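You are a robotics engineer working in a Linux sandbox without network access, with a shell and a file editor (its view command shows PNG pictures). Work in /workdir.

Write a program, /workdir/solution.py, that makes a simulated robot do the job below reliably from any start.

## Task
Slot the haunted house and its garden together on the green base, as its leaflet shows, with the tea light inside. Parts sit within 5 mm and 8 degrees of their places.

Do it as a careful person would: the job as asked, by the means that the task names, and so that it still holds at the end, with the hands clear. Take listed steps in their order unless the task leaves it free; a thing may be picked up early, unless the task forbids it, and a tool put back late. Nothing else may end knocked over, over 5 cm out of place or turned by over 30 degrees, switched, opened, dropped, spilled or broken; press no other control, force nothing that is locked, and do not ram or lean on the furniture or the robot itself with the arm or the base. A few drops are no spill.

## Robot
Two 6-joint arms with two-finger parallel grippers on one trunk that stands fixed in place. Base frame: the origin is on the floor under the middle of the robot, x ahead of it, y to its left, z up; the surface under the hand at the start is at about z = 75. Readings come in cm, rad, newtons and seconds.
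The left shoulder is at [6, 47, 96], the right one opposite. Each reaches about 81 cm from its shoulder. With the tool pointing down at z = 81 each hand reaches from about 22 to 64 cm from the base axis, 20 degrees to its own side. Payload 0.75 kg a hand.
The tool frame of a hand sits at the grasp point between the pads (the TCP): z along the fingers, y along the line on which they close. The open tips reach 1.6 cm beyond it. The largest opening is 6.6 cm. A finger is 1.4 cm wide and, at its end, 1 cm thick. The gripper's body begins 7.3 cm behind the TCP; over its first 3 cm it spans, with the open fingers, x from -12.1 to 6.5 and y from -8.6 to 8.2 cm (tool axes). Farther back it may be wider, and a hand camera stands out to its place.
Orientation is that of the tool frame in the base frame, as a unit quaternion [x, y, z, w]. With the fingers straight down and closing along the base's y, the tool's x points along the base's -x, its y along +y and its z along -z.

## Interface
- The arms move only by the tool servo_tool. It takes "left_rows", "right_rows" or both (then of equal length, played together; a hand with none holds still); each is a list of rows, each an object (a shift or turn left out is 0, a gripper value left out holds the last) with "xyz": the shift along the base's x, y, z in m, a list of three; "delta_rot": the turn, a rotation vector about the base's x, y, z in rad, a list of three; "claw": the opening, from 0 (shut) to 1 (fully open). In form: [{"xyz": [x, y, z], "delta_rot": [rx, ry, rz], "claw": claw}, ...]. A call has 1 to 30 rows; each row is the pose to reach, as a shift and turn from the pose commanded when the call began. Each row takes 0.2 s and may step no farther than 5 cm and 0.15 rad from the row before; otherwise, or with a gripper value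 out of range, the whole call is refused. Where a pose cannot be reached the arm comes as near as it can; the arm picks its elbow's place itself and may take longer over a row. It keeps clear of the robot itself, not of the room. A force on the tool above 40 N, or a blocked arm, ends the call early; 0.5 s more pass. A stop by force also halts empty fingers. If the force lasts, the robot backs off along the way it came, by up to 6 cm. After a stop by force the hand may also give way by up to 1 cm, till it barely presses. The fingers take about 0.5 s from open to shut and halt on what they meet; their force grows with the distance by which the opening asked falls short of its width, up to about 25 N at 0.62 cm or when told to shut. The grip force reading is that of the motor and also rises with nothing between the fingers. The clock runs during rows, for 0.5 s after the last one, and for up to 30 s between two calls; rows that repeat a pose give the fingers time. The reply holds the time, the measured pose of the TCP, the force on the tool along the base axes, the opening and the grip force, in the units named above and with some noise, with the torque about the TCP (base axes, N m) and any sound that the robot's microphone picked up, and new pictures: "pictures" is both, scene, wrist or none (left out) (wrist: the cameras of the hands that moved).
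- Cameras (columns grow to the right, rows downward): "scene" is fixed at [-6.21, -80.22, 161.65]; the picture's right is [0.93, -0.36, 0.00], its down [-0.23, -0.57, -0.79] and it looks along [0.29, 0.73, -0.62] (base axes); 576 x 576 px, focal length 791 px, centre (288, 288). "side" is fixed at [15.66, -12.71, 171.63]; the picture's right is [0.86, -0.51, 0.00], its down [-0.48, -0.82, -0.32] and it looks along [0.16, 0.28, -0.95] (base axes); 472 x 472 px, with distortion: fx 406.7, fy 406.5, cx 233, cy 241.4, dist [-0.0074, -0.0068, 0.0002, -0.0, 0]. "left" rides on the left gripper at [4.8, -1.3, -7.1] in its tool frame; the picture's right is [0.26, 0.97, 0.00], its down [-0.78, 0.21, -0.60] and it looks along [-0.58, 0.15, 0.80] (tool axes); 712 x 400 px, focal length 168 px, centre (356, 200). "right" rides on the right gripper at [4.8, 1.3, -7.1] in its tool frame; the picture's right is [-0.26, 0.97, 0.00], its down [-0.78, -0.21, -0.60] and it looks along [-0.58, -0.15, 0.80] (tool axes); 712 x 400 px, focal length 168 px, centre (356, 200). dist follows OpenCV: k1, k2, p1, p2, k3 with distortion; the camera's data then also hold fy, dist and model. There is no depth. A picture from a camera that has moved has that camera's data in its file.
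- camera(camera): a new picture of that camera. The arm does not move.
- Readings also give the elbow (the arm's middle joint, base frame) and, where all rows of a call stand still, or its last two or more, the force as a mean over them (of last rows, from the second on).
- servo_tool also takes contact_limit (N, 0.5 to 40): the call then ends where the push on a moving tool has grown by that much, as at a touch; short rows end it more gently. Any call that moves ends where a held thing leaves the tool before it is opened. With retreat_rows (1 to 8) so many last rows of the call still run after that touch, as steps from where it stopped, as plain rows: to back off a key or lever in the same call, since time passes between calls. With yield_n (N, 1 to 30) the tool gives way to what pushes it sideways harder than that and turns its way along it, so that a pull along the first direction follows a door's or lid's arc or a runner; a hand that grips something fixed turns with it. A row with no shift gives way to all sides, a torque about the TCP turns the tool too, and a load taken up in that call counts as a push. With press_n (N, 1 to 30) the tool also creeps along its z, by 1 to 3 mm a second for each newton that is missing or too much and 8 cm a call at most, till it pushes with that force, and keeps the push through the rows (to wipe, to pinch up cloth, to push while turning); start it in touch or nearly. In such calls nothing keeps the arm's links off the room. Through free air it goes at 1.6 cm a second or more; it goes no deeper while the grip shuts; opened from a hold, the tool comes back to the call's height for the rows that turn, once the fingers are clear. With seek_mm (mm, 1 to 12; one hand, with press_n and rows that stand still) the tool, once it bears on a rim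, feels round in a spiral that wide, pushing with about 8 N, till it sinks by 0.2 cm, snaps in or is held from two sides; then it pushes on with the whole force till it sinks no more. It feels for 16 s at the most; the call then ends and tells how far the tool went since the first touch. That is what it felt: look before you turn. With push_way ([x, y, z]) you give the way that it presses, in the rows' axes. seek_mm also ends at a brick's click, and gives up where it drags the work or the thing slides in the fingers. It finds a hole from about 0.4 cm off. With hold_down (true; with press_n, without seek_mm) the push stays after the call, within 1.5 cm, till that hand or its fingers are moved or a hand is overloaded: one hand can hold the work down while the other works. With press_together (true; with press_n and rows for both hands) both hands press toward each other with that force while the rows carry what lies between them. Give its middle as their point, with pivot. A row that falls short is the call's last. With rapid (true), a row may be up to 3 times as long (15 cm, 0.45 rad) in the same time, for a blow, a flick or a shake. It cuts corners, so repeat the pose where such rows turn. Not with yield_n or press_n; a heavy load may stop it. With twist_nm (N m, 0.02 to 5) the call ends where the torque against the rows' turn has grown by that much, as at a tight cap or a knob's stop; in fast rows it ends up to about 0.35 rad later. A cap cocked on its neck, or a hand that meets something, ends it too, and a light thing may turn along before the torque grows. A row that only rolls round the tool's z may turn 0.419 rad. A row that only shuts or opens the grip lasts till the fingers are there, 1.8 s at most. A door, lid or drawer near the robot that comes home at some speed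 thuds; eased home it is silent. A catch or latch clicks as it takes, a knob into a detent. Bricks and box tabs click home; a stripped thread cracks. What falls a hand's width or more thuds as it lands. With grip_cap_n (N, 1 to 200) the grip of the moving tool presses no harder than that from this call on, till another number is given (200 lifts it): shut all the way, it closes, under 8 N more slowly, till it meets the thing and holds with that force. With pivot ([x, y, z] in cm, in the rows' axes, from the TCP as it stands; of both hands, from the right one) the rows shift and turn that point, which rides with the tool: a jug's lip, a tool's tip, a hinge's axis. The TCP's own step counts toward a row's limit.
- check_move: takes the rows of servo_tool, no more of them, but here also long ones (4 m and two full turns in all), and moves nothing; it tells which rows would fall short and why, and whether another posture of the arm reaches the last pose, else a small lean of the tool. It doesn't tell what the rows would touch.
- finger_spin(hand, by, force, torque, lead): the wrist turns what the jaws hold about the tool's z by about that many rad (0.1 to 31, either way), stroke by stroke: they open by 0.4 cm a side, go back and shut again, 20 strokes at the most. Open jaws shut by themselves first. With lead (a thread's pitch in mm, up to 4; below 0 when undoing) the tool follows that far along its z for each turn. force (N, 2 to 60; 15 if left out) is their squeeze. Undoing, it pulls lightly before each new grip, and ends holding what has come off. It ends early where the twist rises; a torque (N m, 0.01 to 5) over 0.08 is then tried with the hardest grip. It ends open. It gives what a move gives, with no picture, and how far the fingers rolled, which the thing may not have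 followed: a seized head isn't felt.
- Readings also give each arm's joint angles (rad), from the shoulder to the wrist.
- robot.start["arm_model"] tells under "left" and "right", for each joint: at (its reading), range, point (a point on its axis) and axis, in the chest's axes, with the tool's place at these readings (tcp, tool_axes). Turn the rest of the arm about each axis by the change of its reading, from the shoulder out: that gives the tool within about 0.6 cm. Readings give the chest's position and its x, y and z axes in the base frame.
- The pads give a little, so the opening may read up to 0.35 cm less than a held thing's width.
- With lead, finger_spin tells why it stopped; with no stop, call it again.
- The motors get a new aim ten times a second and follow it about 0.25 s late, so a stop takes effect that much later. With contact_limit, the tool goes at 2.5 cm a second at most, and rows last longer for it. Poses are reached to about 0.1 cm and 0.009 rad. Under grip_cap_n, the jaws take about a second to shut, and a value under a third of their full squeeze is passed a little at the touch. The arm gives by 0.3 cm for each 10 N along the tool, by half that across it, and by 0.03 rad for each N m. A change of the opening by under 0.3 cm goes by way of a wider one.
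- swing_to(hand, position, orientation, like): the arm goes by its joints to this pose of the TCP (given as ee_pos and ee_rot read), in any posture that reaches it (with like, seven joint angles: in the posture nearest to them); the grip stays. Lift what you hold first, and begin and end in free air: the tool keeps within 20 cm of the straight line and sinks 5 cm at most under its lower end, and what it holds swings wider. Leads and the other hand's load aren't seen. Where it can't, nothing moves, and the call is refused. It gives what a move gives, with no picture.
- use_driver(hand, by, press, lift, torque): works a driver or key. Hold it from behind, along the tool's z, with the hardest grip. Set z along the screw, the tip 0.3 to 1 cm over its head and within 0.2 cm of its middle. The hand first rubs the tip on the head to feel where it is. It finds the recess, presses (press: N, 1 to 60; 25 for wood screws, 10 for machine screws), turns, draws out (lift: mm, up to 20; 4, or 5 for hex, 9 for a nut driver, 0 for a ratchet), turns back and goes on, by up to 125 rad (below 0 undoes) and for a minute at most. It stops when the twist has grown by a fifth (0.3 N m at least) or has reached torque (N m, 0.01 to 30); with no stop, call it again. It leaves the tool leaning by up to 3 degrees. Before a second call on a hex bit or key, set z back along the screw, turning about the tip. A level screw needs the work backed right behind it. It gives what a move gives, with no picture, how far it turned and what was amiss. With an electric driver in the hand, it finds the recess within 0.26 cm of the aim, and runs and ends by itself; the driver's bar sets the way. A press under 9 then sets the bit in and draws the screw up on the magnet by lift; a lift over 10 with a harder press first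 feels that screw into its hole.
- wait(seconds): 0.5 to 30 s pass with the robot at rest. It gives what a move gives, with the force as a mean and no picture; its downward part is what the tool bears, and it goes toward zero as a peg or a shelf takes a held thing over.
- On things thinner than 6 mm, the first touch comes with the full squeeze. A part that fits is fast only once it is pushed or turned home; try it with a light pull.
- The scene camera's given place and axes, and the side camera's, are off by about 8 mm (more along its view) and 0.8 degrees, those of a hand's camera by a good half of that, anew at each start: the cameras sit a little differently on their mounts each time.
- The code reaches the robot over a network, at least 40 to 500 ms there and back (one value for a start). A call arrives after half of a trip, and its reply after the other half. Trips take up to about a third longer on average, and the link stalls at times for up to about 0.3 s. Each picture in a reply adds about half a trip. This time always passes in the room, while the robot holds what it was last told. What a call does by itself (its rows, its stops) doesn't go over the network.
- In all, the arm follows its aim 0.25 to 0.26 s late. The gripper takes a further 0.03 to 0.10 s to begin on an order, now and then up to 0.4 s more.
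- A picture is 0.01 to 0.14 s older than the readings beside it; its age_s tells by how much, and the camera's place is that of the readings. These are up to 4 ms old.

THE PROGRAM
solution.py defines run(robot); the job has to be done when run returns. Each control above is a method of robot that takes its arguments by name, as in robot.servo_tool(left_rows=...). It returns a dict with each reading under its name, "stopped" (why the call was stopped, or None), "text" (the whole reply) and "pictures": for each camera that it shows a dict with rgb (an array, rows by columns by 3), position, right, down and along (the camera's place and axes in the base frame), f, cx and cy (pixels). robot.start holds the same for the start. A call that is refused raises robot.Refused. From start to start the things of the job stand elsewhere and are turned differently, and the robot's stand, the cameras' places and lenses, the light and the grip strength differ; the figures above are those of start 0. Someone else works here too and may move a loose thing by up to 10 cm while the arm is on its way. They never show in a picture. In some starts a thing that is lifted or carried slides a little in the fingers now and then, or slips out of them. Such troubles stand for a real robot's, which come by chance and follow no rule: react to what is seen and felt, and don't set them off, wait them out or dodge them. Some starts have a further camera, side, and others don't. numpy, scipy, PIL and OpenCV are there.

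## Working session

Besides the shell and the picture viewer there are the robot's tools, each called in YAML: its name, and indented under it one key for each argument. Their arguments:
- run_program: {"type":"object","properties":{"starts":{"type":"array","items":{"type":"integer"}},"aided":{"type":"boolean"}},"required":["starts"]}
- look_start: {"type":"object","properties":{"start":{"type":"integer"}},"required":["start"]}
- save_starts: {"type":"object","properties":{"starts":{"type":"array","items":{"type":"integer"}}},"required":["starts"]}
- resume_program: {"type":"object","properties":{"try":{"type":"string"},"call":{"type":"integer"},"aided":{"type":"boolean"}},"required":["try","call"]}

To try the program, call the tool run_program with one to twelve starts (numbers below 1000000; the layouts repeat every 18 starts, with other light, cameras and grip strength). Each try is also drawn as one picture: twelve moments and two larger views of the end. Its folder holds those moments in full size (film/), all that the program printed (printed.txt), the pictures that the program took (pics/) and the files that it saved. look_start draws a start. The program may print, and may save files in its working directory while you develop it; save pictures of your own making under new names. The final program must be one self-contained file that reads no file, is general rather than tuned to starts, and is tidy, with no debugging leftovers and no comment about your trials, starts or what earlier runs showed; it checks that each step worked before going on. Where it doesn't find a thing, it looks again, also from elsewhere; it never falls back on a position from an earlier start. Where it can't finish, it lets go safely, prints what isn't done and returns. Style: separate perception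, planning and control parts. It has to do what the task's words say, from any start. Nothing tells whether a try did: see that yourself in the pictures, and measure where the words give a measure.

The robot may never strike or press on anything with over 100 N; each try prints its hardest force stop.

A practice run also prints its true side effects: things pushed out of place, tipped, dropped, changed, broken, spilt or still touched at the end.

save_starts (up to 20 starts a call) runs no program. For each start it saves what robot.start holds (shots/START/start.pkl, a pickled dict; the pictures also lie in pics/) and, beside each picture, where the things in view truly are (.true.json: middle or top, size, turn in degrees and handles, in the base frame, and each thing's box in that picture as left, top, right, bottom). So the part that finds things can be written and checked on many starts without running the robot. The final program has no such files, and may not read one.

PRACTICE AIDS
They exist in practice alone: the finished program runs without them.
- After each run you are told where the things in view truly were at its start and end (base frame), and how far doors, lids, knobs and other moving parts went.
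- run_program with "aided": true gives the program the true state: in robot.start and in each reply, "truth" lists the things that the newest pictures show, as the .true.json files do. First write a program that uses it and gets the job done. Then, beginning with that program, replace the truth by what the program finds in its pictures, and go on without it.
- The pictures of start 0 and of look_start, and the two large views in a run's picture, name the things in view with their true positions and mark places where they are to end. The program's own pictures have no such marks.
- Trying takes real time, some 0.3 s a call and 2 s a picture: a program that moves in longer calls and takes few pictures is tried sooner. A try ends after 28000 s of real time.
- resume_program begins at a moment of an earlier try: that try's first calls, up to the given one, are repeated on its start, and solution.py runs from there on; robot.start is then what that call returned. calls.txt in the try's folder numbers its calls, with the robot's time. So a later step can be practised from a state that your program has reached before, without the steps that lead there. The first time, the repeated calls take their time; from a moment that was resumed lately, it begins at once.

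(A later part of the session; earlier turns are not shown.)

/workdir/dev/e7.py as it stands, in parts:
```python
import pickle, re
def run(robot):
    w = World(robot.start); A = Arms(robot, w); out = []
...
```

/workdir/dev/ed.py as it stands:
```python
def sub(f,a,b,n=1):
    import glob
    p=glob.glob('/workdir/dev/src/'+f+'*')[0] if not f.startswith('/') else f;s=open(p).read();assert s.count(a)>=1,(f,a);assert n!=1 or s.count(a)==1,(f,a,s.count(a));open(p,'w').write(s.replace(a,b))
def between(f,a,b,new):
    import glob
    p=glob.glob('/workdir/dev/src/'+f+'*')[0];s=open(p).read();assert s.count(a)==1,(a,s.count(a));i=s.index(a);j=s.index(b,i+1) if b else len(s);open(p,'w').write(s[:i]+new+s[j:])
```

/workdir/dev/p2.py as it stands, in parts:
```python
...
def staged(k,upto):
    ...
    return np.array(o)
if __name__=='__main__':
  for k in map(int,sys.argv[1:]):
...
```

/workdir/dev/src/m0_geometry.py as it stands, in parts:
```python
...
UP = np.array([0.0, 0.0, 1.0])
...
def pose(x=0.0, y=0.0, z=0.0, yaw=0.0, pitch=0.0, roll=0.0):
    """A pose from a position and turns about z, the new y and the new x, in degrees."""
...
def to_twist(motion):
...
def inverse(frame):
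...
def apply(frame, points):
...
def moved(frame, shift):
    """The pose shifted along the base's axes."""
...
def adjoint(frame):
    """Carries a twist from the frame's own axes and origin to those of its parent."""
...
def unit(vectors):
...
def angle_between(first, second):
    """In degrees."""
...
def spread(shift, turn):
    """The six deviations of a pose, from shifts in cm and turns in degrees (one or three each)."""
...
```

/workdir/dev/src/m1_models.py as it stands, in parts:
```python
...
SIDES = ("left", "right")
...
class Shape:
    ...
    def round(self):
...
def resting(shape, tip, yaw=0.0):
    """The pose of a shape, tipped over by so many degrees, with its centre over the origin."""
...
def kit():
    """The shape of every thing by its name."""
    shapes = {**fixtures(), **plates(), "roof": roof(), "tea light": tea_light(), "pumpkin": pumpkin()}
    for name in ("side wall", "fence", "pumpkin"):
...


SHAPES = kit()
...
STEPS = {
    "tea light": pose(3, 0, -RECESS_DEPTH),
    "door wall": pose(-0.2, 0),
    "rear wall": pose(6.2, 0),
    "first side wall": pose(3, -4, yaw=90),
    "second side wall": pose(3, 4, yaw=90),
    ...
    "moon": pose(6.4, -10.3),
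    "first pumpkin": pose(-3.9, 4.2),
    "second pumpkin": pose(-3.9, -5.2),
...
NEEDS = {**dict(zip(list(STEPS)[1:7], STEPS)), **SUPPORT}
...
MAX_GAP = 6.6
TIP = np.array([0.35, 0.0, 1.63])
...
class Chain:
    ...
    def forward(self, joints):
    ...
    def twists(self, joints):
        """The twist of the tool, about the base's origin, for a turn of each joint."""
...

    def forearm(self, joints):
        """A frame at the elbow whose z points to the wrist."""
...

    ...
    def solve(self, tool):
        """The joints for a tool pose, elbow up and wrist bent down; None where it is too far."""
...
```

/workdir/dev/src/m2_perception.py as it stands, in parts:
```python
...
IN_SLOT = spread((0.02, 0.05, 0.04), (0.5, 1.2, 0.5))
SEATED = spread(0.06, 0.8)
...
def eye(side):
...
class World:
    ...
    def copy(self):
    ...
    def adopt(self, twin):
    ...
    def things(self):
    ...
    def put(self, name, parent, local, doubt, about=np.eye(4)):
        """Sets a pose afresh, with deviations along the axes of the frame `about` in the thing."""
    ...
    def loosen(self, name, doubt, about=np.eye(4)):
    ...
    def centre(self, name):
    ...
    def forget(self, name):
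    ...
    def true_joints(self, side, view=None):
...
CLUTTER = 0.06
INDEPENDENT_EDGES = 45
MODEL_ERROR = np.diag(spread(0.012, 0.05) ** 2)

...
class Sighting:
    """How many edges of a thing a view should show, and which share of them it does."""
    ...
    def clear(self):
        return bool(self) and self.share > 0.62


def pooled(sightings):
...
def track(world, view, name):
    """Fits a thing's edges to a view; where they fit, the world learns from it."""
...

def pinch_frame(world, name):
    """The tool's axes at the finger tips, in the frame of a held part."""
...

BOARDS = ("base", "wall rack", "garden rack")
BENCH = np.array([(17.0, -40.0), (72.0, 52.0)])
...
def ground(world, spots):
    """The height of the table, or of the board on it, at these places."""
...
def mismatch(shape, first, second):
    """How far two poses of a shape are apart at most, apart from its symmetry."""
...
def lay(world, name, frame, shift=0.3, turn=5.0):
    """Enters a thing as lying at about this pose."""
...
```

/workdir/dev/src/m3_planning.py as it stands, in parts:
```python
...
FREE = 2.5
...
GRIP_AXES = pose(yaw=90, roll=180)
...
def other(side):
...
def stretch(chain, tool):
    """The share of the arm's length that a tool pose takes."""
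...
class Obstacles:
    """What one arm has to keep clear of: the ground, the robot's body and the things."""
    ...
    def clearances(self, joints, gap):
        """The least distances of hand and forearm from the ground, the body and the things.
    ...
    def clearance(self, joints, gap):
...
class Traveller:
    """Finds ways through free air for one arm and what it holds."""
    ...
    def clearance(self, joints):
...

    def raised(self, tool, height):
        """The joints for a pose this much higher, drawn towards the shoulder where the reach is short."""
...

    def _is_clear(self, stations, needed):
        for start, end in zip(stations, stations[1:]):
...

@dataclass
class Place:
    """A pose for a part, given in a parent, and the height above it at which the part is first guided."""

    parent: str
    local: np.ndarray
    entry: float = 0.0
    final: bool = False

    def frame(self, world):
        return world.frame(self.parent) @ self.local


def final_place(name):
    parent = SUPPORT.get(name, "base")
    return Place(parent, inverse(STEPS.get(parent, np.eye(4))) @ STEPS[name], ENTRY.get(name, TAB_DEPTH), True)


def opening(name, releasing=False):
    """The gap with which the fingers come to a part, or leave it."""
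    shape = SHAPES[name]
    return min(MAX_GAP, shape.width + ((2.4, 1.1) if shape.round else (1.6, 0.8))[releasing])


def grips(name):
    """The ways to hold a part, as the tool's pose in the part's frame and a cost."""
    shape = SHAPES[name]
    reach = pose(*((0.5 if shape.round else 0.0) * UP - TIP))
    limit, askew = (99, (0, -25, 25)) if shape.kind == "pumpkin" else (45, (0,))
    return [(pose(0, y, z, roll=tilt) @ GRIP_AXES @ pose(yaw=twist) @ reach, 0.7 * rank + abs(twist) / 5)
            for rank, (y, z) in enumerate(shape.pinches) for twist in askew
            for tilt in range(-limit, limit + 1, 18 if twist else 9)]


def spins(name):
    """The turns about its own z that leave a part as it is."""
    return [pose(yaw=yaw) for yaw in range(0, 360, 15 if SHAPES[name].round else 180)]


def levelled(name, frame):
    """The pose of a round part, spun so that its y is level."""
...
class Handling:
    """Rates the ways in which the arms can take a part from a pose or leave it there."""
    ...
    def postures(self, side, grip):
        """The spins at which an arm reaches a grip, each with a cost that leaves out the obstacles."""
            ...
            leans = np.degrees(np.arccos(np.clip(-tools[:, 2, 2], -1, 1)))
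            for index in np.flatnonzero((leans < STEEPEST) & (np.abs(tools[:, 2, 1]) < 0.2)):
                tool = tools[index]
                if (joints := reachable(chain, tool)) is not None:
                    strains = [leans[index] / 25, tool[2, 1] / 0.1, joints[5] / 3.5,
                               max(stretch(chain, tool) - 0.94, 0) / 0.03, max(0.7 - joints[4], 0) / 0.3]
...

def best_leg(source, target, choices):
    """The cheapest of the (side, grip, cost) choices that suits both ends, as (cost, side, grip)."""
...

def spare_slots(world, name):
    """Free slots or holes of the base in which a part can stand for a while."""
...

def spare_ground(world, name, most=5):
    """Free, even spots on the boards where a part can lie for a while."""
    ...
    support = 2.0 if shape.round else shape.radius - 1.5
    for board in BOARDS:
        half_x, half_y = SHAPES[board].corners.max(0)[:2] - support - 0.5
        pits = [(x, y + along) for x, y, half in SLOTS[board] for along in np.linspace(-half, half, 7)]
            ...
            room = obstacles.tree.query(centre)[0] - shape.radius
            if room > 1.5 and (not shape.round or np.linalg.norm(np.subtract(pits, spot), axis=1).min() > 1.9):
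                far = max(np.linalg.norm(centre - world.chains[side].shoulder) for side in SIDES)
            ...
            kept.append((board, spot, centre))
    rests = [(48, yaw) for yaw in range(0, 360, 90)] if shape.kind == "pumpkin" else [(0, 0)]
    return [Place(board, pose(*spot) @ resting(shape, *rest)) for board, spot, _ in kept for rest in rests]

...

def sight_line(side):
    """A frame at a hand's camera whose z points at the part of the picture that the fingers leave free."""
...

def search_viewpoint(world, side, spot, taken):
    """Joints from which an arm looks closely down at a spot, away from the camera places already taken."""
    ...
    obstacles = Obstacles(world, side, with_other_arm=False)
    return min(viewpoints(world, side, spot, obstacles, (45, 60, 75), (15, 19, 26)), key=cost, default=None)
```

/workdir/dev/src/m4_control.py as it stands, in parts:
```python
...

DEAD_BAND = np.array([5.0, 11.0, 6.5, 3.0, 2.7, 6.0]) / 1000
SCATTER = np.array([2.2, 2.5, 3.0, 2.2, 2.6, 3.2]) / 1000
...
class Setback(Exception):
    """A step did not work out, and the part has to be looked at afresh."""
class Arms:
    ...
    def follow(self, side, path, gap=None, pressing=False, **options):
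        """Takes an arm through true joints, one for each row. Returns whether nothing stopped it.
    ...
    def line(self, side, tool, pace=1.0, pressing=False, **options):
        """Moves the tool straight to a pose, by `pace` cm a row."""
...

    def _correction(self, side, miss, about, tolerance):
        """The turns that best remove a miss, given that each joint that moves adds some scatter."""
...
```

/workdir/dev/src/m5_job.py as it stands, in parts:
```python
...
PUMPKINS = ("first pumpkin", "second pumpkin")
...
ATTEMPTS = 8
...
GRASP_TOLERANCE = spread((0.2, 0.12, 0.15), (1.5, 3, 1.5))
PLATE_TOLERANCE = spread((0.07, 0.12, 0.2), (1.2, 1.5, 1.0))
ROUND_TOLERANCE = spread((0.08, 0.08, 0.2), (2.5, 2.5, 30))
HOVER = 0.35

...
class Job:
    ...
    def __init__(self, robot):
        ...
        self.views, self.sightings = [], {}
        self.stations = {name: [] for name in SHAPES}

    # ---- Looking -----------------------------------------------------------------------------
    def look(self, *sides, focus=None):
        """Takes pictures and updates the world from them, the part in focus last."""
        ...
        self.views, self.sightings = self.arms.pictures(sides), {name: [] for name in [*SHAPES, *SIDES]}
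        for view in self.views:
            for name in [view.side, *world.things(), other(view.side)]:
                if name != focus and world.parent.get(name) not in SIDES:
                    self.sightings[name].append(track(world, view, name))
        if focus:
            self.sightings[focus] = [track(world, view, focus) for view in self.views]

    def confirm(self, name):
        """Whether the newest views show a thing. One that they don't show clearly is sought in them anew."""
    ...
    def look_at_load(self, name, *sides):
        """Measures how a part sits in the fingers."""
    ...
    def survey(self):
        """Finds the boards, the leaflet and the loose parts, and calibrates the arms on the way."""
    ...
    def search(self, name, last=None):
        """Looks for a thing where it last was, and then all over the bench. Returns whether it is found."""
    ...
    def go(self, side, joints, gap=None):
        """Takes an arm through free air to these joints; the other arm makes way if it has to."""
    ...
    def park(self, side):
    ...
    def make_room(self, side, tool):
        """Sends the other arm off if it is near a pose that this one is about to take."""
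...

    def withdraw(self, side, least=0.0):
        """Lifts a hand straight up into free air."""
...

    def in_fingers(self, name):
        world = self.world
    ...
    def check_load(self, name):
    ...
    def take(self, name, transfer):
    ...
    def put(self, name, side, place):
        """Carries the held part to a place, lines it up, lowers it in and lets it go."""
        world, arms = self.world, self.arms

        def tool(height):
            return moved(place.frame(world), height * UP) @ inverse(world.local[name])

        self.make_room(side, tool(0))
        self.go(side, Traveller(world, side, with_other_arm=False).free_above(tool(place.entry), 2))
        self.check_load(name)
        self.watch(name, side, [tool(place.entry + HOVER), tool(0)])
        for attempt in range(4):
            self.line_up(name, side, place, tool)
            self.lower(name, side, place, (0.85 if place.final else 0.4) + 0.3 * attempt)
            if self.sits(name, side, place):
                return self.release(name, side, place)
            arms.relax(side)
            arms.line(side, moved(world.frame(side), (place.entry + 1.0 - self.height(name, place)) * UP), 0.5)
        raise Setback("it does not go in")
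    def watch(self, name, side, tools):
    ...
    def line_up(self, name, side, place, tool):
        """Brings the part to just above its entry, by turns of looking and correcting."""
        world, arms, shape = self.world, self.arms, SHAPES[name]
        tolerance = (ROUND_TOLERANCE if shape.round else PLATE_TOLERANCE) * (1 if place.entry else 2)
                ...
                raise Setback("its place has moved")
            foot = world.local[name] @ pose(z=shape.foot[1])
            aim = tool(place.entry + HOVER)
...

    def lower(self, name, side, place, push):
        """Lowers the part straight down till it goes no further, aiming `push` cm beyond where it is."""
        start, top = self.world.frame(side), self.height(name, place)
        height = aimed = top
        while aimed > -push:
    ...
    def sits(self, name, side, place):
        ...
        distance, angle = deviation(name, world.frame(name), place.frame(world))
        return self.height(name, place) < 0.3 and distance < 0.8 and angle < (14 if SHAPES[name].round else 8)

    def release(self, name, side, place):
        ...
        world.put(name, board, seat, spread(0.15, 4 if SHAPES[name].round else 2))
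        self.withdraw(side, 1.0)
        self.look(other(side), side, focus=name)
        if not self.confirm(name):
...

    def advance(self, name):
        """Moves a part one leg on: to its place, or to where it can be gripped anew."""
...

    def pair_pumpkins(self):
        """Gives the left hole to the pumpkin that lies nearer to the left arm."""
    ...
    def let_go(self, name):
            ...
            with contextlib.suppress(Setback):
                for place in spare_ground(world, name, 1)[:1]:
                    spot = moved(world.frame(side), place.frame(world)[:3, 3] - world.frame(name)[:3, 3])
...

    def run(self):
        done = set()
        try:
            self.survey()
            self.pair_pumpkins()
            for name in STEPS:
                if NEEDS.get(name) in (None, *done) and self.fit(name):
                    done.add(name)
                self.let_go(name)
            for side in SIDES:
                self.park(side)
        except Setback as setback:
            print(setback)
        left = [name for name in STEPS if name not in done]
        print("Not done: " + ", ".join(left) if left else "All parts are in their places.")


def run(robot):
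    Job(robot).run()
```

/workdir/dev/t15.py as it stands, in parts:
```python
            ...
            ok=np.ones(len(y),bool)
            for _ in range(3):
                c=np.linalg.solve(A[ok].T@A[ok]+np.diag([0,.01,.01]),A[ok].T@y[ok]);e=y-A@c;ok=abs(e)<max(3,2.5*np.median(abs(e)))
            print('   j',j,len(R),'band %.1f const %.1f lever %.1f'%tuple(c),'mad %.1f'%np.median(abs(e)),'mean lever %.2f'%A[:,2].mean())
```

```bash
cd /workdir; python3 - <<'EOF'
import sys;sys.path.insert(0,'/workdir/dev')
from ed import *
# ---- m1
sub('m1','''    def forearm(self, joints):''','''    def swung(self, joints, height):
        """The joints after the shoulder alone has raised the tool by this height."""
        shoulder = self.twists(joints)[:, 1]
        rise = (shoulder[:3] + np.cross(shoulder[3:], self.forward(joints)[:3, 3]))[2]
        return joints + np.eye(6)[1] * height / rise

    def forearm(self, joints):''')
# ---- m2
between('m2','def pinch_frame(','BOARDS = (','''def track_best(world, views, name, trials, enough):
    """Fits a thing in each (handicap, world) of `trials` till it fits well enough, and adopts the best."""
    best = (0.0, world, [Sighting()])
    for handicap, trial in trials:
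        sightings = [track(trial, view, name) for view in views]
        if any(sightings):
            best = max(best, (pooled(sightings).share - handicap, trial, sightings), key=lambda entry: entry[0])
            if pooled(sightings).share > enough:
                break
    world.adopt(best[1])
    return best[2]


def track_base(world, views):
    """Fits the base, which is loose and may have been pushed a little."""
    pushed = world.copy()
    pushed.loosen("base", spread((0.5, 0.5, 0.01), (0.02, 0.02, 1.5)))
    return track_best(world, views, "base", ((0.0, world.copy()), (0.08, pushed)), 0.72)


def pinch_frame(world, name):
    """The tool's axes at the finger tips, in the frame of a held part."""
    return inverse(world.local[name]) @ pose(*TIP)


def measure_grip(world, views, name):
    """Finds how a part sits in the fingers, where it may have slid or turned. Returns whether it was seen."""
    pinch, trials = pinch_frame(world, name), []
    across = 2.0 if SHAPES[name].round else 0.3
    for turn, slack in ((0, 1), (0, 3), (-20, 3), (20, 3), (-40, 3), (40, 3)):
        trial = world.copy()
        trial.local[name] = world.local[name] @ pinch @ pose(pitch=turn) @ inverse(pinch)
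        trial.loosen(name, slack * spread((0.2, 0.01, 0.2), (across, 3, across)), pinch)
        trials.append((0.04 * (slack - 1), trial))
    return any(track_best(world, views, name, trials, CLEAR))


''')
sub('m2','return bool(self) and self.share > 0.62','return bool(self) and self.share > CLEAR')
sub('m2','INDEPENDENT_EDGES = 45\n','CLEAR = 0.62\nINDEPENDENT_EDGES = 45\n')
# ---- m3
between('m3','    def raised(self','    def _is_clear(','''    def raised(self, tool, height, slant=0.0):
        """The joints for a pose this much higher, drawn towards the shoulder where the reach is short."""
        inward = unit((self.chain.shoulder - tool[:3, 3]) * [1, 1, 0])
        for draw in (0, 0.05, 0.12, 0.25, 0.5, 1.0):
            lifted = moved(tool, height * (UP + slant + draw * inward))
            if stretch(self.chain, lifted) < 0.986:
                return self.chain.solve(lifted)
        return None

    def slant(self, tool):
        """The sideways shift for each cm of height with which hand and load rise most freely from a pose."""
        def crowding(slant):
            rises = [self.raised(tool, height, slant) for height in (1, 2, 3, 4.5, 6, 8)]
            return sum(9 if joints is None else max(1.8 - self.clearance(joints), 0) ** 2 for joints in rises)

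        backwards = tool[:3, 2] / tool[2, 2] - UP
        return min((0 * backwards, backwards / 2, backwards), key=crowding)

    def free_above(self, tool, least=0.0, slant=0.0):
        """The joints for the lowest pose above a tool pose that lies in free air, or else the freest."""
        best = (-np.inf, None)
        for height in np.arange(least, least + 17, 1.0):
            joints = self.raised(tool, height, slant)
            if joints is not None:
                best = max(best, (min(self.clearance(joints), FREE), joints), key=lambda entry: entry[0])
                if best[0] >= FREE:
                    break
        return best[1]

''')
sub('m3','''limit, askew = (99, (0, -25, 25)) if''','''limit, askew = (162, (0, -25, 25, -50, 50)) if''')
sub('m3','def spare_ground(world, name, most=5):','def spare_ground(world, name, boards=BOARDS, most=5):')
sub('m3','''    for board in BOARDS:
        half_x''','''    for board in boards:
        half_x''')
sub('m3','''    rests = [(48, yaw) for yaw in range(0, 360, 90)] if shape.kind == "pumpkin" else [(0, 0)]
''','''    rests = list(itertools.product(shape.rests[1:], range(0, 360, 90))) if shape.kind == "pumpkin" else [(0, 0)]
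''')
between('m3','''@dataclass
class Transfer:''','def sight_line(','''@dataclass
class Transfer:
    """One arm takes a part from `source` with a grip and leaves it at a place."""

    cost: float
    side: str
    grip: np.ndarray
    source: np.ndarray
    place: Place


RELAY_COST = 7.0
STRANDED = 100.0


def built_up(world, name):
    """A copy of the world in which the steps before that of a part are done."""
    later = world.copy()
    for part in itertools.takewhile(lambda part: part != name, STEPS):
        later.put(part, "base", STEPS[part], SEATED)
    return later


def plan_transfer(world, name, failed=(), later=None):
    """The next move of a part: to its final place or, where no grip serves both ends, to a spare one.

    Grips like the `failed` (side, grip) cost more. Given a `later` world, the part is set aside on a rack.
    """
    def surcharge(side, grip):
        return 3 * sum(side == hand and np.abs(to_twist(inverse(grip) @ tried) / spread(1, 12)).max() < 1
                       for hand, tried in failed)

    def stops():
        if not later:
            yield from ((place, RELAY_COST) for place in spare_slots(world, name))
        if SHAPES[name].kind != "plate":
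            yield from ((place, RELAY_COST + 4) for place in spare_ground(world, name, BOARDS[bool(later):]))

    holder = world.parent[name] if world.parent[name] in SIDES else None
    any_grip = [(side, grip, cost + surcharge(side, grip)) for side in SIDES for grip, cost in grips(name)]
    first = [(holder, inverse(world.local[name]), 0)] if holder else any_grip
    source = None if holder else Handling(world, name, world.frame(name), True)
    final = final_place(name)
    goal = Handling(later or world, name, final.frame(later or world), False)
    best = (np.inf,) * 5 if later else (*best_leg(source, goal, first), goal, final)
    for place, detour in stops():
        if best[0] < detour + 4:
            break
        stop = Handling(world, name, place.frame(world), True)
        cost, side, grip = best_leg(source, stop, first, best[0] - detour - 2)
        if side and (holder or mismatch(SHAPES[name], stop.frame, source.frame) > 1):
            onward = Handling(later, name, place.frame(world), True) if later else stop
            cost += detour + best_leg(onward, goal, any_grip, min(best[0] - detour - cost, STRANDED))[0]
            best = min(best, (cost, side, grip, stop, place), key=lambda option: option[0])
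    cost, side, grip, target, place = best
    if not np.isfinite(cost):
        return None
    local = inverse(world.frame(place.parent)) @ target.best(side, grip)[1]
    return Transfer(cost, side, grip, source and source.best(side, grip)[1], replace(place, local=local))


def hemmed_in(world, name):
    """Whether a part had better be set aside before the others go up round it."""
    later = built_up(world, name)
    left = plan_transfer(later, name)
    if left and left.cost < 25:
        return False
    aside = plan_transfer(world, name, later=later)
    return bool(aside) and (not left or aside.cost + 5 < left.cost)


''')
between('m3','def best_leg(','def spare_slots(','''def best_leg(source, target, choices, limit=np.inf):
    """The cheapest of the (side, grip, cost) choices that suits both ends, as (cost, side, grip).

    Where none is cheaper than the limit, that is returned, with no side and no grip.
    """
    ends, bounds, best = [end for end in (source, target) if end], [], (limit, None, None)
    for side, grip, cost in choices:
        if cost < limit and all(end.postures(side, grip) for end in ends):
            bounds.append((cost + sum(end.postures(side, grip)[0][0] for end in ends), side, grip, cost))
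    for bound, side, grip, cost in sorted(bounds, key=lambda entry: entry[0]):
        if bound < best[0]:
            for end in ends:
                cost += end.best(side, grip)[0] if cost < best[0] else 0
            best = min(best, (cost, side, grip), key=lambda entry: entry[0])
    return best


''')
# ---- m4
sub('m4','DEAD_BAND = np.array([5.0, 11.0, 6.5, 3.0, 2.7, 6.0])','DEAD_BAND = np.array([4.6, 13.0, 6.2, 2.6, 2.3, 5.3])')
between('m4','    def _correction(',None,'''    def dip(self, side, depth, **options):
        """Lowers the tool by the shoulder alone, so that no other joint adds its scatter."""
        return self.follow(side, [self.world.chains[side].swung(self.world.true_joints(side), -depth)], **options)

    def _correction(self, side, miss, effect):
        """The turns that best remove a miss, given that each joint that moves adds some scatter."""
        options = []
        for chosen in itertools.product((0, 1), repeat=6):
            used = effect * chosen
            turns = np.linalg.solve(used.T @ used + np.eye(6) / 0.15 ** 2, used.T @ miss)
            scatter = SCATTER * np.where(turns * self.play[side] < 0, 1.4, 1)
            options.append((((used @ turns - miss) ** 2).sum() + ((used * scatter) ** 2).sum(), turns))
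        return min(options, key=lambda option: option[0])[1]

    def settle(self, side, tool, about, tolerance, tries=4, dipping=False):
        """Corrects by the joint readings. Returns the miss that is left, in units of the tolerance.

        Before dipping, a miss along the arc of the shoulder counts by its height alone.
        """
        world = self.world
        for attempt in range(tries + 1):
            miss, scale = self.miss(side, tool, about), np.diag(1 / tolerance)
            effect = adjoint(inverse(world.frame(side) @ about)) @ world.chains[side].twists(world.true_joints(side))
            if dipping:
                scale[:, 2] -= (np.arange(6) != 2) * effect[:, 1] / effect[2, 1] / tolerance
            left = np.abs(scale @ miss).max()
            if left < 1 or attempt == tries:
                return left
            if np.linalg.norm(miss[:3]) > 0.8 or np.linalg.norm(miss[3:]) > 0.1:
                self.line(side, tool, 0.7)
            else:
                turns = self._correction(side, scale @ miss, scale @ effect)
                if not turns.any():
                    return left
                self.follow(side, [world.true_joints(side) + turns])
''')
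# ---- m5
sub('m5','''        for view in self.views:
            for name in [view.side, *world.things(), other(view.side)]:
                if name != focus and world.parent.get(name) not in SIDES:
''','''        for view in self.views:
            track(world, view, view.side)
        if "base" in world.local:
            self.sightings["base"] = track_base(world, self.views)
        for view in self.views:
            for name in [*world.things(), other(view.side)]:
                if name not in (focus, "base") and world.parent.get(name) not in SIDES:
''')
between('m5','    def withdraw(','    def in_fingers(','''    def withdraw(self, side, least=0.0, slanting=False):
        """Lifts a hand into free air, straight up or slanting away from what is near."""
        world = self.world
        start, traveller = world.frame(side), Traveller(world, side, with_other_arm=False)
        joints = traveller.free_above(start, least, traveller.slant(start) if slanting else 0)
        if joints is not None:
            top = world.chains[side].forward(joints)
            if top[2, 3] - start[2, 3] > 0.2:
                self.arms.line(side, top)

''')
between('m5','''        world, arms = self.world, self.arms

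        def tool(height):''','''        for attempt in range(4):''','''        world, arms = self.world, self.arms
        traveller, clear, slant = Traveller(world, side, with_other_arm=False), place.entry + 1.0, 0

        def tool(height):
            shift = height * UP + max(height - clear, 0) * slant
            return moved(place.frame(world), shift) @ inverse(world.local[name])

        slant = traveller.slant(tool(clear))
        self.make_room(side, tool(0))
        self.go(side, traveller.free_above(tool(clear), 1, slant))
        self.check_load(name)
        self.watch(name, side, [tool(place.entry + HOVER), tool(0)])
''')
sub('m5','(place.entry + 1.0 - self.height(name, place)) * UP), 0.5)','(clear - self.height(name, place)) * UP), 0.5)')
between('m5','''            foot = world.local[name] @ pose(z=shape.foot[1])''','''    def lower(''','''            if (entering := chain.solve(tool(place.entry))) is None:
                raise Setback("the place is out of reach")
            aim, foot = chain.forward(chain.swung(entering, HOVER)), world.local[name] @ pose(z=shape.foot[1])
            miss = arms.miss(side, aim, foot)
            if np.linalg.norm(miss[:2]) > 0.7 or np.abs(miss / tolerance)[3:].max() > 4:
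                arms.settle(side, tool(max(self.height(name, place), place.entry + 1.0)), foot, 3 * tolerance, 2)
            if arms.settle(side, aim, foot, tolerance, 5, place.entry > 0) < 1.5 and np.abs(miss / tolerance).max() < 4:
                return

''')
sub('m5','world, arms, shape = self.world, self.arms, SHAPES[name]','world, arms, shape, chain = self.world, self.arms, SHAPES[name], self.world.chains[side]')
sub('m5','''        start, top = self.world.frame(side), self.height(name, place)
''','''        for _ in range(3):
            above = self.height(name, place) - place.entry
            if above < 0.2 or not self.arms.dip(side, above + 0.2, contact_limit=8):
                break
        start, top = self.world.frame(side), self.height(name, place)
''')
sub('m5','HOVER = 0.35','HOVER = 0.5')
sub('m5','PLATE_TOLERANCE = spread((0.07, 0.12, 0.2)','PLATE_TOLERANCE = spread((0.07, 0.12, 0.22)')
sub('m5','ROUND_TOLERANCE = spread((0.08, 0.08, 0.2)','ROUND_TOLERANCE = spread((0.08, 0.08, 0.22)')
sub('m5','distance < 0.8 and angle','distance < 0.65 and angle')
sub('m5','''        self.withdraw(side, 1.0)
        self.look(other(side), side, focus=name)''','''        self.withdraw(side, 1.0, slanting=True)
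        self.look(other(side), side, focus=name)''')
between('m5','    def advance(','    def pair_pumpkins(','''    def advance(self, name, aside=False):
        """Moves a part one leg on: to its place, to where it can be gripped anew, or aside."""
        world = self.world
        if world.parent[name] not in SIDES:
            transfer = plan_transfer(world, name, self.failed, aside and built_up(world, name))
            if transfer is None:
                raise Setback("no grip was found for it")
            self.failed.append((transfer.side, transfer.grip))
            self.take(name, transfer)
        self.look_at_load(name, world.parent[name])
        transfer = plan_transfer(world, name, (), aside and built_up(world, name))
        if transfer is None:
            raise Setback("no way was found to put it down")
        self.put(name, transfer.side, transfer.place)
        self.failed.clear()

    def recover(self, name):
        """Lifts the hands clear and finds out where a part is. Returns whether that is known."""
        world, last = self.world, None
        held = name in world.local and self.in_fingers(name)
        if name in world.local:
            last = world.centre(name)
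            if world.parent[name] in SIDES and not held:
                last[2] = ground(world, last)[0]
                world.forget(name)
        for side in SIDES:
            self.withdraw(side)
        return held or self.search(name, last) or self.search(name)

    def fit(self, name, unsure=False, aside=False):
        """Takes a part to its place or aside, and starts afresh after a setback. Returns whether it got there."""
        self.failed.clear()
        for _ in range(ATTEMPTS):
            try:
                if (unsure or name not in self.world.local or name in PUMPKINS) and not self.recover(name):
                    print(f"{name}: it was not found")
                    break
                if not self.in_place(name):
                    self.advance(name, aside)
                if aside or self.in_place(name):
                    return True
                unsure = False
            except Setback as setback:
                print(f"{name}: {setback}")
                unsure = True
        self.let_go(name)
        return False

    def review(self, names):
        """Looks at the house from several sides. Returns those of the parts that don't show in their places."""
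        world, sightings, taken = self.world, {name: [] for name in names}, []
        for side in SIDES * 2:
            joints = search_viewpoint(world, side, apply(world.frame("base"), (0, 0, 5)), taken, (22, 27))
            if joints is not None:
                self.go(side, joints, MAX_GAP)
                self.look(side)
                taken.append(world.frame(eye(side))[:3, 3])
                for name in names:
                    sightings[name] += self.sightings[name]
        return [name for name in names if name != "tea light" and not any(sightings[name])]

''')
between('m5','    def run(self):','def run(robot):','''    def run(self):
        world, done = self.world, []
        try:
            self.survey()
            self.pair_pumpkins()
            for name in PUMPKINS:
                if name in world.local and hemmed_in(world, name):
                    self.fit(name, aside=True)
            for name in STEPS:
                if NEEDS.get(name) in (None, *done) and self.fit(name):
                    done.append(name)
            for name in self.review(done):
                print(f"{name}: it does not show in its place")
                done.remove(name)
                if NEEDS.get(name) in (None, *done) and self.fit(name, unsure=True):
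                    done.append(name)
            for side in SIDES:
                self.park(side)
        except Setback as setback:
            print(setback)
        left = [name for name in STEPS if name not in done]
        print("Not done: " + ", ".join(left) if left else "All parts are in their places.")


''')
sub('m5','for place in spare_ground(world, name, 1)[:1]:','for place in spare_ground(world, name, most=1)[:1]:')
sub('m5','''        self.stations = {name: [] for name in SHAPES}
''','''        self.stations, self.failed = {name: [] for name in SHAPES}, []
''')
sub('m3','def search_viewpoint(world, side, spot, taken):','def search_viewpoint(world, side, spot, taken, distances=(15, 19, 26)):')
sub('m3','(45, 60, 75), (15, 19, 26)), key','(45, 60, 75), distances), key')
EOF
cat > dev/p4.py <<'EOF'
"""random pumpkin poses: plan cost"""
import sys;sys.path.insert(0,'dev')
from p2 import *
def chain(w,n,tag):
    out=''
    for leg in range(4):
        t=time.time();tr=plan_transfer(w,n);t=time.time()-t
        if tr is None: return out+f' NONE {t:.0f}s'
        A=tr.source@tr.grip;B=tr.place.frame(w)@tr.grip;ch=w.chains[tr.side]
        cl=[Obstacles(w,tr.side,n,False).clearances(ch.solve(T),opening(n,r)) for T,r in((A,False),(B,True))]
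        out+=f" | {tr.cost:.0f} {tr.side[0]} {'F' if tr.place.final else tr.place.parent[0]} lean {angle_between(A[:3,2],-UP):.0f},{angle_between(B[:3,2],-UP):.0f} cl {np.minimum(cl[0],9).round(1)} {np.minimum(cl[1][2],9):.1f} {t:.0f}s"
        if tr.place.final: return out
        w.put(n,tr.place.parent,tr.place.local,IN_SLOT)
    return out+' LOOP'
if __name__=='__main__':
  for a in sys.argv[1:]:
    k,*r=a.split(':');k=int(k);n='first pumpkin'
    w=staged(k,'tea light')
    if r: c=w.centre(n);lay(w,n,moved(resting(SHAPES[n],int(r[0]),int(r[1])),[*c[:2],75]))
    t=time.time();h=hemmed_in(w,n);t=time.time()-t
    if h:
        tr=plan_transfer(w,n,later=built_up(w,n));print('  aside',tr.side,tr.cost,tr.place.parent,tr.place.local[:3,3],angle_between(tr.place.local[:3,2],UP));w.put(n,tr.place.parent,tr.place.local,IN_SLOT)
    print(a,h,'%.0fs'%t,chain(built_up(w,n),n,a),flush=True)
EOF
(python3 dev/p4.py 5:110:0 5:110:-20 5:110:20 5:110:90 5:110:135 5:48:0 5:48:180 > dev/o1.txt 2>&1 & python3 dev/p4.py 11 0 3 4 6:48:5 13 1:48:45 > dev/o2.txt 2>&1; wait); cat dev/o1.txt dev/o2.txt
```

```text
5:110:0 False 1s  | 134 r b lean 41,41 cl [0.3 9.  0.5] 2.3 1s | 114 l b lean 41,48 cl [0.6 5.6 1.4] 1.0 2s | 135 l g lean 48,36 cl [0.3 3.3 2.1] 2.2 2s | 23 r g lean 2,2 cl [0.9 9.  2. ] 2.1 2s LOOP
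5:110:-20 False 1s  | 138 r b lean 48,41 cl [0.2 9.  1. ] 2.3 1s | 114 l b lean 41,48 cl [0.6 5.6 1.4] 1.0 2s | 135 l g lean 48,36 cl [0.3 3.3 2.1] 2.2 1s | 23 r g lean 2,2 cl [0.9 9.  2. ] 2.1 2s LOOP
5:110:20 False 1s  | 121 r b lean 41,41 cl [0.3 9.  0. ] 2.3 1s | 114 l b lean 41,48 cl [0.6 5.6 1.4] 1.0 2s | 135 l g lean 48,36 cl [0.3 3.3 2.1] 2.2 1s | 23 r g lean 2,2 cl [0.9 9.  2. ] 2.1 2s LOOP
5:110:90 False 0s  NONE 0s
5:110:135 False 0s  NONE 0s
5:48:0 False 2s  | 38 r b lean 44,42 cl [0.2 9.  0.9] 2.5 2s | 7 l F lean 3,45 cl [0.9 9.  1.1] 1.4 0s
5:48:180 False 0s  NONE 0s
  aside left 35.78315026215378 garden rack [-6.56  4.5   0.66] 48.000000000103185
11 True 7s  | 14 l F lean 16,36 cl [0.3 1.2 2.4] 1.4 2s
0 False 2s  | 13 l F lean 27,27 cl [1.2 9.  0.4] 1.2 2s
3 False 4s  | 18 l F lean 27,27 cl [1.2 0.1 5.8] 1.2 3s
4 False 2s  | 19 r g lean 36,12 cl [1.2 9.  1.2] 2.9 3s | 4 l F lean 21,27 cl [0.8 2.9 2.4] 1.2 1s
6:48:5 False 3s  | 17 l F lean 30,18 cl [0.7 1.4 2.4] 0.8 3s
13 False 1s  | 6 l F lean 27,27 cl [0.5 6.5 1.6] 1.2 1s
1:48:45 False 2s  | 17 r b lean 12,12 cl [0.8 6.6 2.3] 1.6 3s | 4 l F lean 21,27 cl [0.8 1.4 1.7] 1.2 1s
```

```bash
cd /workdir; python3 - <<'EOF'
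import sys;sys.path.insert(0,'/workdir/dev')
from ed import *
between('m3','''    return [(pose(0, y, z, roll=tilt)''','def spins(','''    return [(pose(0, y, z, pitch=twist, roll=tilt) @ GRIP_AXES @ reach, 0.7 * rank + abs(twist) / 4)
            for rank, (y, z) in enumerate(shape.pinches) for twist in askew
            for tilt in range(-limit, limit + 1, 18 if twist else 9)]


''')
sub('m3','(162, (0, -25, 25, -50, 50))','(162, (0, -22, 22, -44, 44))')
sub('m3','(np.abs(tools[:, 2, 1]) < 0.2)','(np.abs(tools[:, 2, 1]) < 0.4)')
sub('m3','tool[2, 1] / 0.1,','tool[2, 1] / 0.12,')
sub('m3','if room > 1.5 and','if room > 2.4 and')
sub('m3','''            cost += detour + best_leg(onward, goal, any_grip, min(best[0] - detour - cost, STRANDED))[0]
''','''            rest, last, _ = best_leg(onward, goal, any_grip, best[0] - detour - cost)
            cost += detour + (rest if last else min(rest, STRANDED + best_leg(onward, None, from_above)[0]))
''')
sub('m3','''    first = [(holder, inverse''','''    from_above = [(side, grip, cost + angle_between(grip[:3, 2], -UP) / 3) for side, grip, cost in any_grip]
    first = [(holder, inverse''')
sub('m3','STRANDED = 100.0','STRANDED = 40.0')
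EOF
(python3 dev/p4.py 5:110:0 5:110:-20 5:110:20 5:110:90 5:110:135 5:48:0 5:48:180 5:48:90 5:110:180 > dev/o1.txt 2>&1 & python3 dev/p4.py 11 0 3 4 6:48:5 13 1:48:45 7:110:0 7:110:90 7:110:180 7:110:270 > dev/o2.txt 2>&1; wait); cat dev/o1.txt dev/o2.txt
```

```text
5:110:0 False 2s  | 97 r g lean 48,48 cl [0.4 9.  0.7] 2.3 2s | 22 r g lean 34,34 cl [0.7 9.  1.2] 3.3 4s | 81 r g lean 34,34 cl [0.7 9.  2.7] 1.9 3s | 22 r g lean 29,33 cl [0.7 9.  1.7] 3.4 5s LOOP
5:110:-20 False 2s  | 117 r g lean 41,20 cl [0.1 9.  0.4] 1.5 2s | 22 r b lean 11,11 cl [0.8 9.  3. ] 1.3 5s | 23 r g lean 2,2 cl [0.9 9.  1.3] 3.2 5s | 23 r g lean 2,2 cl [0.9 9.  3.2] 3.4 6s LOOP
5:110:20 False 2s  | 90 r g lean 43,43 cl [0.7 9.  0.8] 3.6 2s | 23 r g lean 20,42 cl [0.7 9.  1.6] 4.7 5s | 17 r b lean 12,12 cl [0.8 9.  2.2] 1.6 4s | 4 l F lean 21,27 cl [0.8 2.8 1.7] 1.2 1s
5:110:90 False 1s  NONE 0s
5:110:135 False 0s  NONE 0s
5:48:0 False 6s  | 37 r b lean 44,42 cl [0.2 9.  0.9] 2.5 6s | 7 l F lean 3,45 cl [0.9 9.  1.1] 1.4 1s
5:48:180 False 4s  | 40 r b lean 41,41 cl [0.2 9.  0.5] 3.5 4s | 4 l F lean 21,27 cl [0.8 2.8 1.7] 1.2 1s
5:48:90 False 4s  | 47 r b lean 40,50 cl [0.5 9.  0.4] 1.3 4s | 4 l F lean 21,27 cl [0.8 2.8 1.7] 1.2 1s
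5:110:180 False 4s  | 37 r b lean 43,26 cl [0.4 9.  0.6] 1.4 4s | 7 l F lean 3,45 cl [0.9 9.  1.1] 1.4 1s
  aside left 27.18720334561207 garden rack [-8.3  -0.24  0.66] 48.00000000010319
11 True 9s  | 5 l F lean 21,27 cl [0.8 5.2 1.6] 1.2 0s
0 False 1s  | 13 l F lean 27,27 cl [1.2 9.  0.4] 1.2 1s
3 False 5s  | 18 l F lean 27,27 cl [1.2 0.1 5.8] 1.2 7s
4 False 5s  | 19 r g lean 36,12 cl [1.2 9.  1.2] 2.9 5s | 4 l F lean 21,27 cl [0.8 2.9 2.4] 1.2 1s
6:48:5 False 5s  | 17 l F lean 30,18 cl [0.7 1.4 2.4] 0.8 5s
13 False 1s  | 6 l F lean 27,27 cl [0.5 6.5 1.6] 1.2 1s
1:48:45 False 6s  | 17 r b lean 12,12 cl [0.8 6.6 2.3] 1.6 6s | 4 l F lean 21,27 cl [0.8 1.4 1.7] 1.2 1s
7:110:0 False 12s  | 26 r g lean 29,33 cl [0.7 7.6 7.7] 4.9 8s | 11 r F lean 3,45 cl [0.9 9.  2.8] 1.1 0s
7:110:90 False 10s  | 26 r g lean 29,33 cl [0.7 3.3 2. ] 5.1 12s | 11 r F lean 3,45 cl [0.9 9.  2.8] 1.1 0s
7:110:180 False 10s  | 26 r g lean 29,33 cl [0.7 0.9 7.7] 4.9 7s | 11 r F lean 3,45 cl [0.9 9.  2.8] 1.1 0s
7:110:270 False 10s  | 27 r g lean 38,24 cl [0.7 3.3 4.4] 4.7 9s | 11 r F lean 3,45 cl [0.9 9.  2.8] 1.1 0s
```

```bash
cd /workdir && ls -la . dev dev/src && wc -l dev/src/*.py && ls runs | tail -20
```

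```text
.:
total 144
drwxr-xr-x  7 agent agent   4096 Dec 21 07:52 .
drwxr-xr-x 22 root  root    4096 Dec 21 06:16 ..
-rw-r--r--  1 agent agent     47 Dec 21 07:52 .gitignore
drwxr-xr-x  4 agent agent   4096 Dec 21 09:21 dev
drwxr-xr-x  2 agent agent   4096 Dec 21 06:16 pics
drwxr-xr-x 14 agent agent   4096 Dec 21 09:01 runs
drwxr-xr-x 20 agent agent   4096 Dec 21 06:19 shots
-rw-r--r--  1 agent agent 106891 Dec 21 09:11 solution.py
drwxr-xr-x  3 agent agent   4096 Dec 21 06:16 start0

dev:
total 70284
drwxr-xr-x 4 agent agent     4096 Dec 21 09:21 .
drwxr-xr-x 7 agent agent     4096 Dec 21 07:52 ..
-rw-r--r-- 1 agent agent  4736533 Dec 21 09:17 a.png
-rw-r--r-- 1 agent agent    13833 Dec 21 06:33 an2.pkl
-rw-r--r-- 1 agent agent     1012 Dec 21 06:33 an2.py
-rw-r--r-- 1 agent agent      501 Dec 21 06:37 an3.py
-rw-r--r-- 1 agent agent     5323 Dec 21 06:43 an4.pkl
-rw-r--r-- 1 agent agent      380 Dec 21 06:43 an4.py
-rw-r--r-- 1 agent agent     1597 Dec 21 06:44 an5.py
-rw-r--r-- 1 agent agent   962750 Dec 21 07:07 b.png
-rw-r--r-- 1 agent agent      675 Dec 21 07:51 b1.py
-rw-r--r-- 1 agent agent     1385 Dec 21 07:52 b2.py
-rw-r--r-- 1 agent agent      412 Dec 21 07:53 b3.py
-rw-r--r-- 1 agent agent      677 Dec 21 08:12 b4.py
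-rw-r--r-- 1 agent agent      972 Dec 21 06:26 ba0.pkl
-rw-r--r-- 1 agent agent     4164 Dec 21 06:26 ba0.py
drwxr-xr-x 5 agent agent     4096 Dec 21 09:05 bak
-rw-r--r-- 1 agent agent      599 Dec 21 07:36 build.py
-rw-r--r-- 1 agent agent  1774346 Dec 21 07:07 c.png
-rw-r--r-- 1 agent agent     4795 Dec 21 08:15 devblock.py
-rw-r--r-- 1 agent agent     1157 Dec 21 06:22 e1.py
-rw-r--r-- 1 agent agent     1825 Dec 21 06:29 e2.py
-rw-r--r-- 1 agent agent     1148 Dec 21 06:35 e3.py
-rw-r--r-- 1 agent agent     2609 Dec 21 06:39 e4.py
-rw-r--r-- 1 agent agent     2747 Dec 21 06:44 e5.py
-rw-r--r-- 1 agent agent     3166 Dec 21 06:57 e6.py
-rw-r--r-- 1 agent agent     1797 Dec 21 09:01 e7.py
-rw-r--r-- 1 agent agent      459 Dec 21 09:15 ed.py
-rw-r--r-- 1 agent agent     2533 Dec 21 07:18 eng.py
-rw-r--r-- 1 agent agent      781 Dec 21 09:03 f1.py
-rw-r--r-- 1 agent agent     3884 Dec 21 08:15 fake.py
-rw-r--r-- 1 agent agent     3960 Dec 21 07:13 fing.py
-rw-r--r-- 1 agent agent      489 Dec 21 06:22 geo.py
-rw-r--r-- 1 agent agent     1473 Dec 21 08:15 hooks.py
-rw-r--r-- 1 agent agent     1735 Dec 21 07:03 hull.py
-rw-r--r-- 1 agent agent     1347 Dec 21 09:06 j1.py
-rw-r--r-- 1 agent agent   443779 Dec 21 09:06 j2.pkl
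-rw-r--r-- 1 agent agent     1213 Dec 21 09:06 j2.py
-rw-r--r-- 1 agent agent      758 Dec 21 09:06 j3.py
-rw-r--r-- 1 agent agent     1640 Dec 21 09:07 j4.py
-rw-r--r-- 1 agent agent      941 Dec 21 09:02 k1.py
-rw-r--r-- 1 agent agent     3081 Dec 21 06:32 lawn0.py
-rw-r--r-- 1 agent agent      304 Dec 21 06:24 leaf.py
-rw-r--r-- 1 agent agent     3256 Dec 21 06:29 lib0.py
-rw-r--r-- 1 agent agent     2109 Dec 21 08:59 lk.py
-rw-r--r-- 1 agent agent  4533042 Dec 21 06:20 m0.png
-rw-r--r-- 1 agent agent  4508570 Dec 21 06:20 m1.png
-rw-r--r-- 1 agent agent      540 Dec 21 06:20 mont.py
-rw-r--r-- 1 agent agent     1066 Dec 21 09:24 o1.txt
-rw-r--r-- 1 agent agent      999 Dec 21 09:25 o2.txt
-rw-r--r-- 1 agent agent      637 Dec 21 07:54 p1.py
-rw-r--r-- 1 agent agent     1526 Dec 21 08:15 p2.py
-rw-r--r-- 1 agent agent      239 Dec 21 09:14 p3.py
-rw-r--r-- 1 agent agent     1347 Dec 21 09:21 p4.py
-rw-r--r-- 1 agent agent      624 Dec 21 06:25 rect0.py
-rw-r--r-- 1 agent agent      684 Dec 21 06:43 rect1.py
-rw-r--r-- 1 agent agent     1886 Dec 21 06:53 rect2.py
-rw-r--r-- 1 agent agent      664 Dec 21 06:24 show.py
-rw-r--r-- 1 agent agent 54685277 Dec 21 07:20 shown.pkl
drwxr-xr-x 2 agent agent     4096 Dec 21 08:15 src
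-rw-r--r-- 1 agent agent     1021 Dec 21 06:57 t1.py
-rw-r--r-- 1 agent agent      658 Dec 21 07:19 t10.py
-rw-r--r-- 1 agent agent     2146 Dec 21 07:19 t11.py
-rw-r--r-- 1 agent agent     1801 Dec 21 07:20 t12.py
-rw-r--r-- 1 agent agent     1142 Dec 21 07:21 t13.py
-rw-r--r-- 1 agent agent     1264 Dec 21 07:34 t14.py
-rw-r--r-- 1 agent agent     1935 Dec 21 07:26 t15.py
-rw-r--r-- 1 agent agent     1301 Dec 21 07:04 t2.py
-rw-r--r-- 1 agent agent     1219 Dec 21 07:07 t3.py
-rw-r--r-- 1 agent agent     1676 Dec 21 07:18 t4.py
-rw-r--r-- 1 agent agent     1327 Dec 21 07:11 t5.py
-rw-r--r-- 1 agent agent      429 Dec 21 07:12 t6.py
-rw-r--r-- 1 agent agent      405 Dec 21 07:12 t7.py
-rw-r--r-- 1 agent agent      459 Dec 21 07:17 t8.py
-rw-r--r-- 1 agent agent      262 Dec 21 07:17 t9.py
-rw-r--r-- 1 agent agent      598 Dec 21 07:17 truth.py
-rw-r--r-- 1 agent agent     4077 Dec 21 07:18 w6.pkl

dev/src:
total 124
drwxr-xr-x 2 agent agent  4096 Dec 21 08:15 .
drwxr-xr-x 4 agent agent  4096 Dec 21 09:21 ..
-rw-r--r-- 1 agent agent  7441 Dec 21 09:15 m0_geometry.py
-rw-r--r-- 1 agent agent 19789 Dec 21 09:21 m1_models.py
-rw-r--r-- 1 agent agent 32238 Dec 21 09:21 m2_perception.py
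-rw-r--r-- 1 agent agent 23372 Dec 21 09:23 m3_planning.py
-rw-r--r-- 1 agent agent  7992 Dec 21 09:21 m4_control.py
-rw-r--r-- 1 agent agent 22170 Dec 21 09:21 m5_job.py
   185 dev/src/m0_geometry.py
   412 dev/src/m1_models.py
   659 dev/src/m2_perception.py
   465 dev/src/m3_planning.py
   154 dev/src/m4_control.py
   441 dev/src/m5_job.py
  2316 total
002_start17
003_start6
004_start13
005_start13
006_start6
007_start6
008_start6
009_start6
010_start6
011_start19
011_start24
012_start6
```

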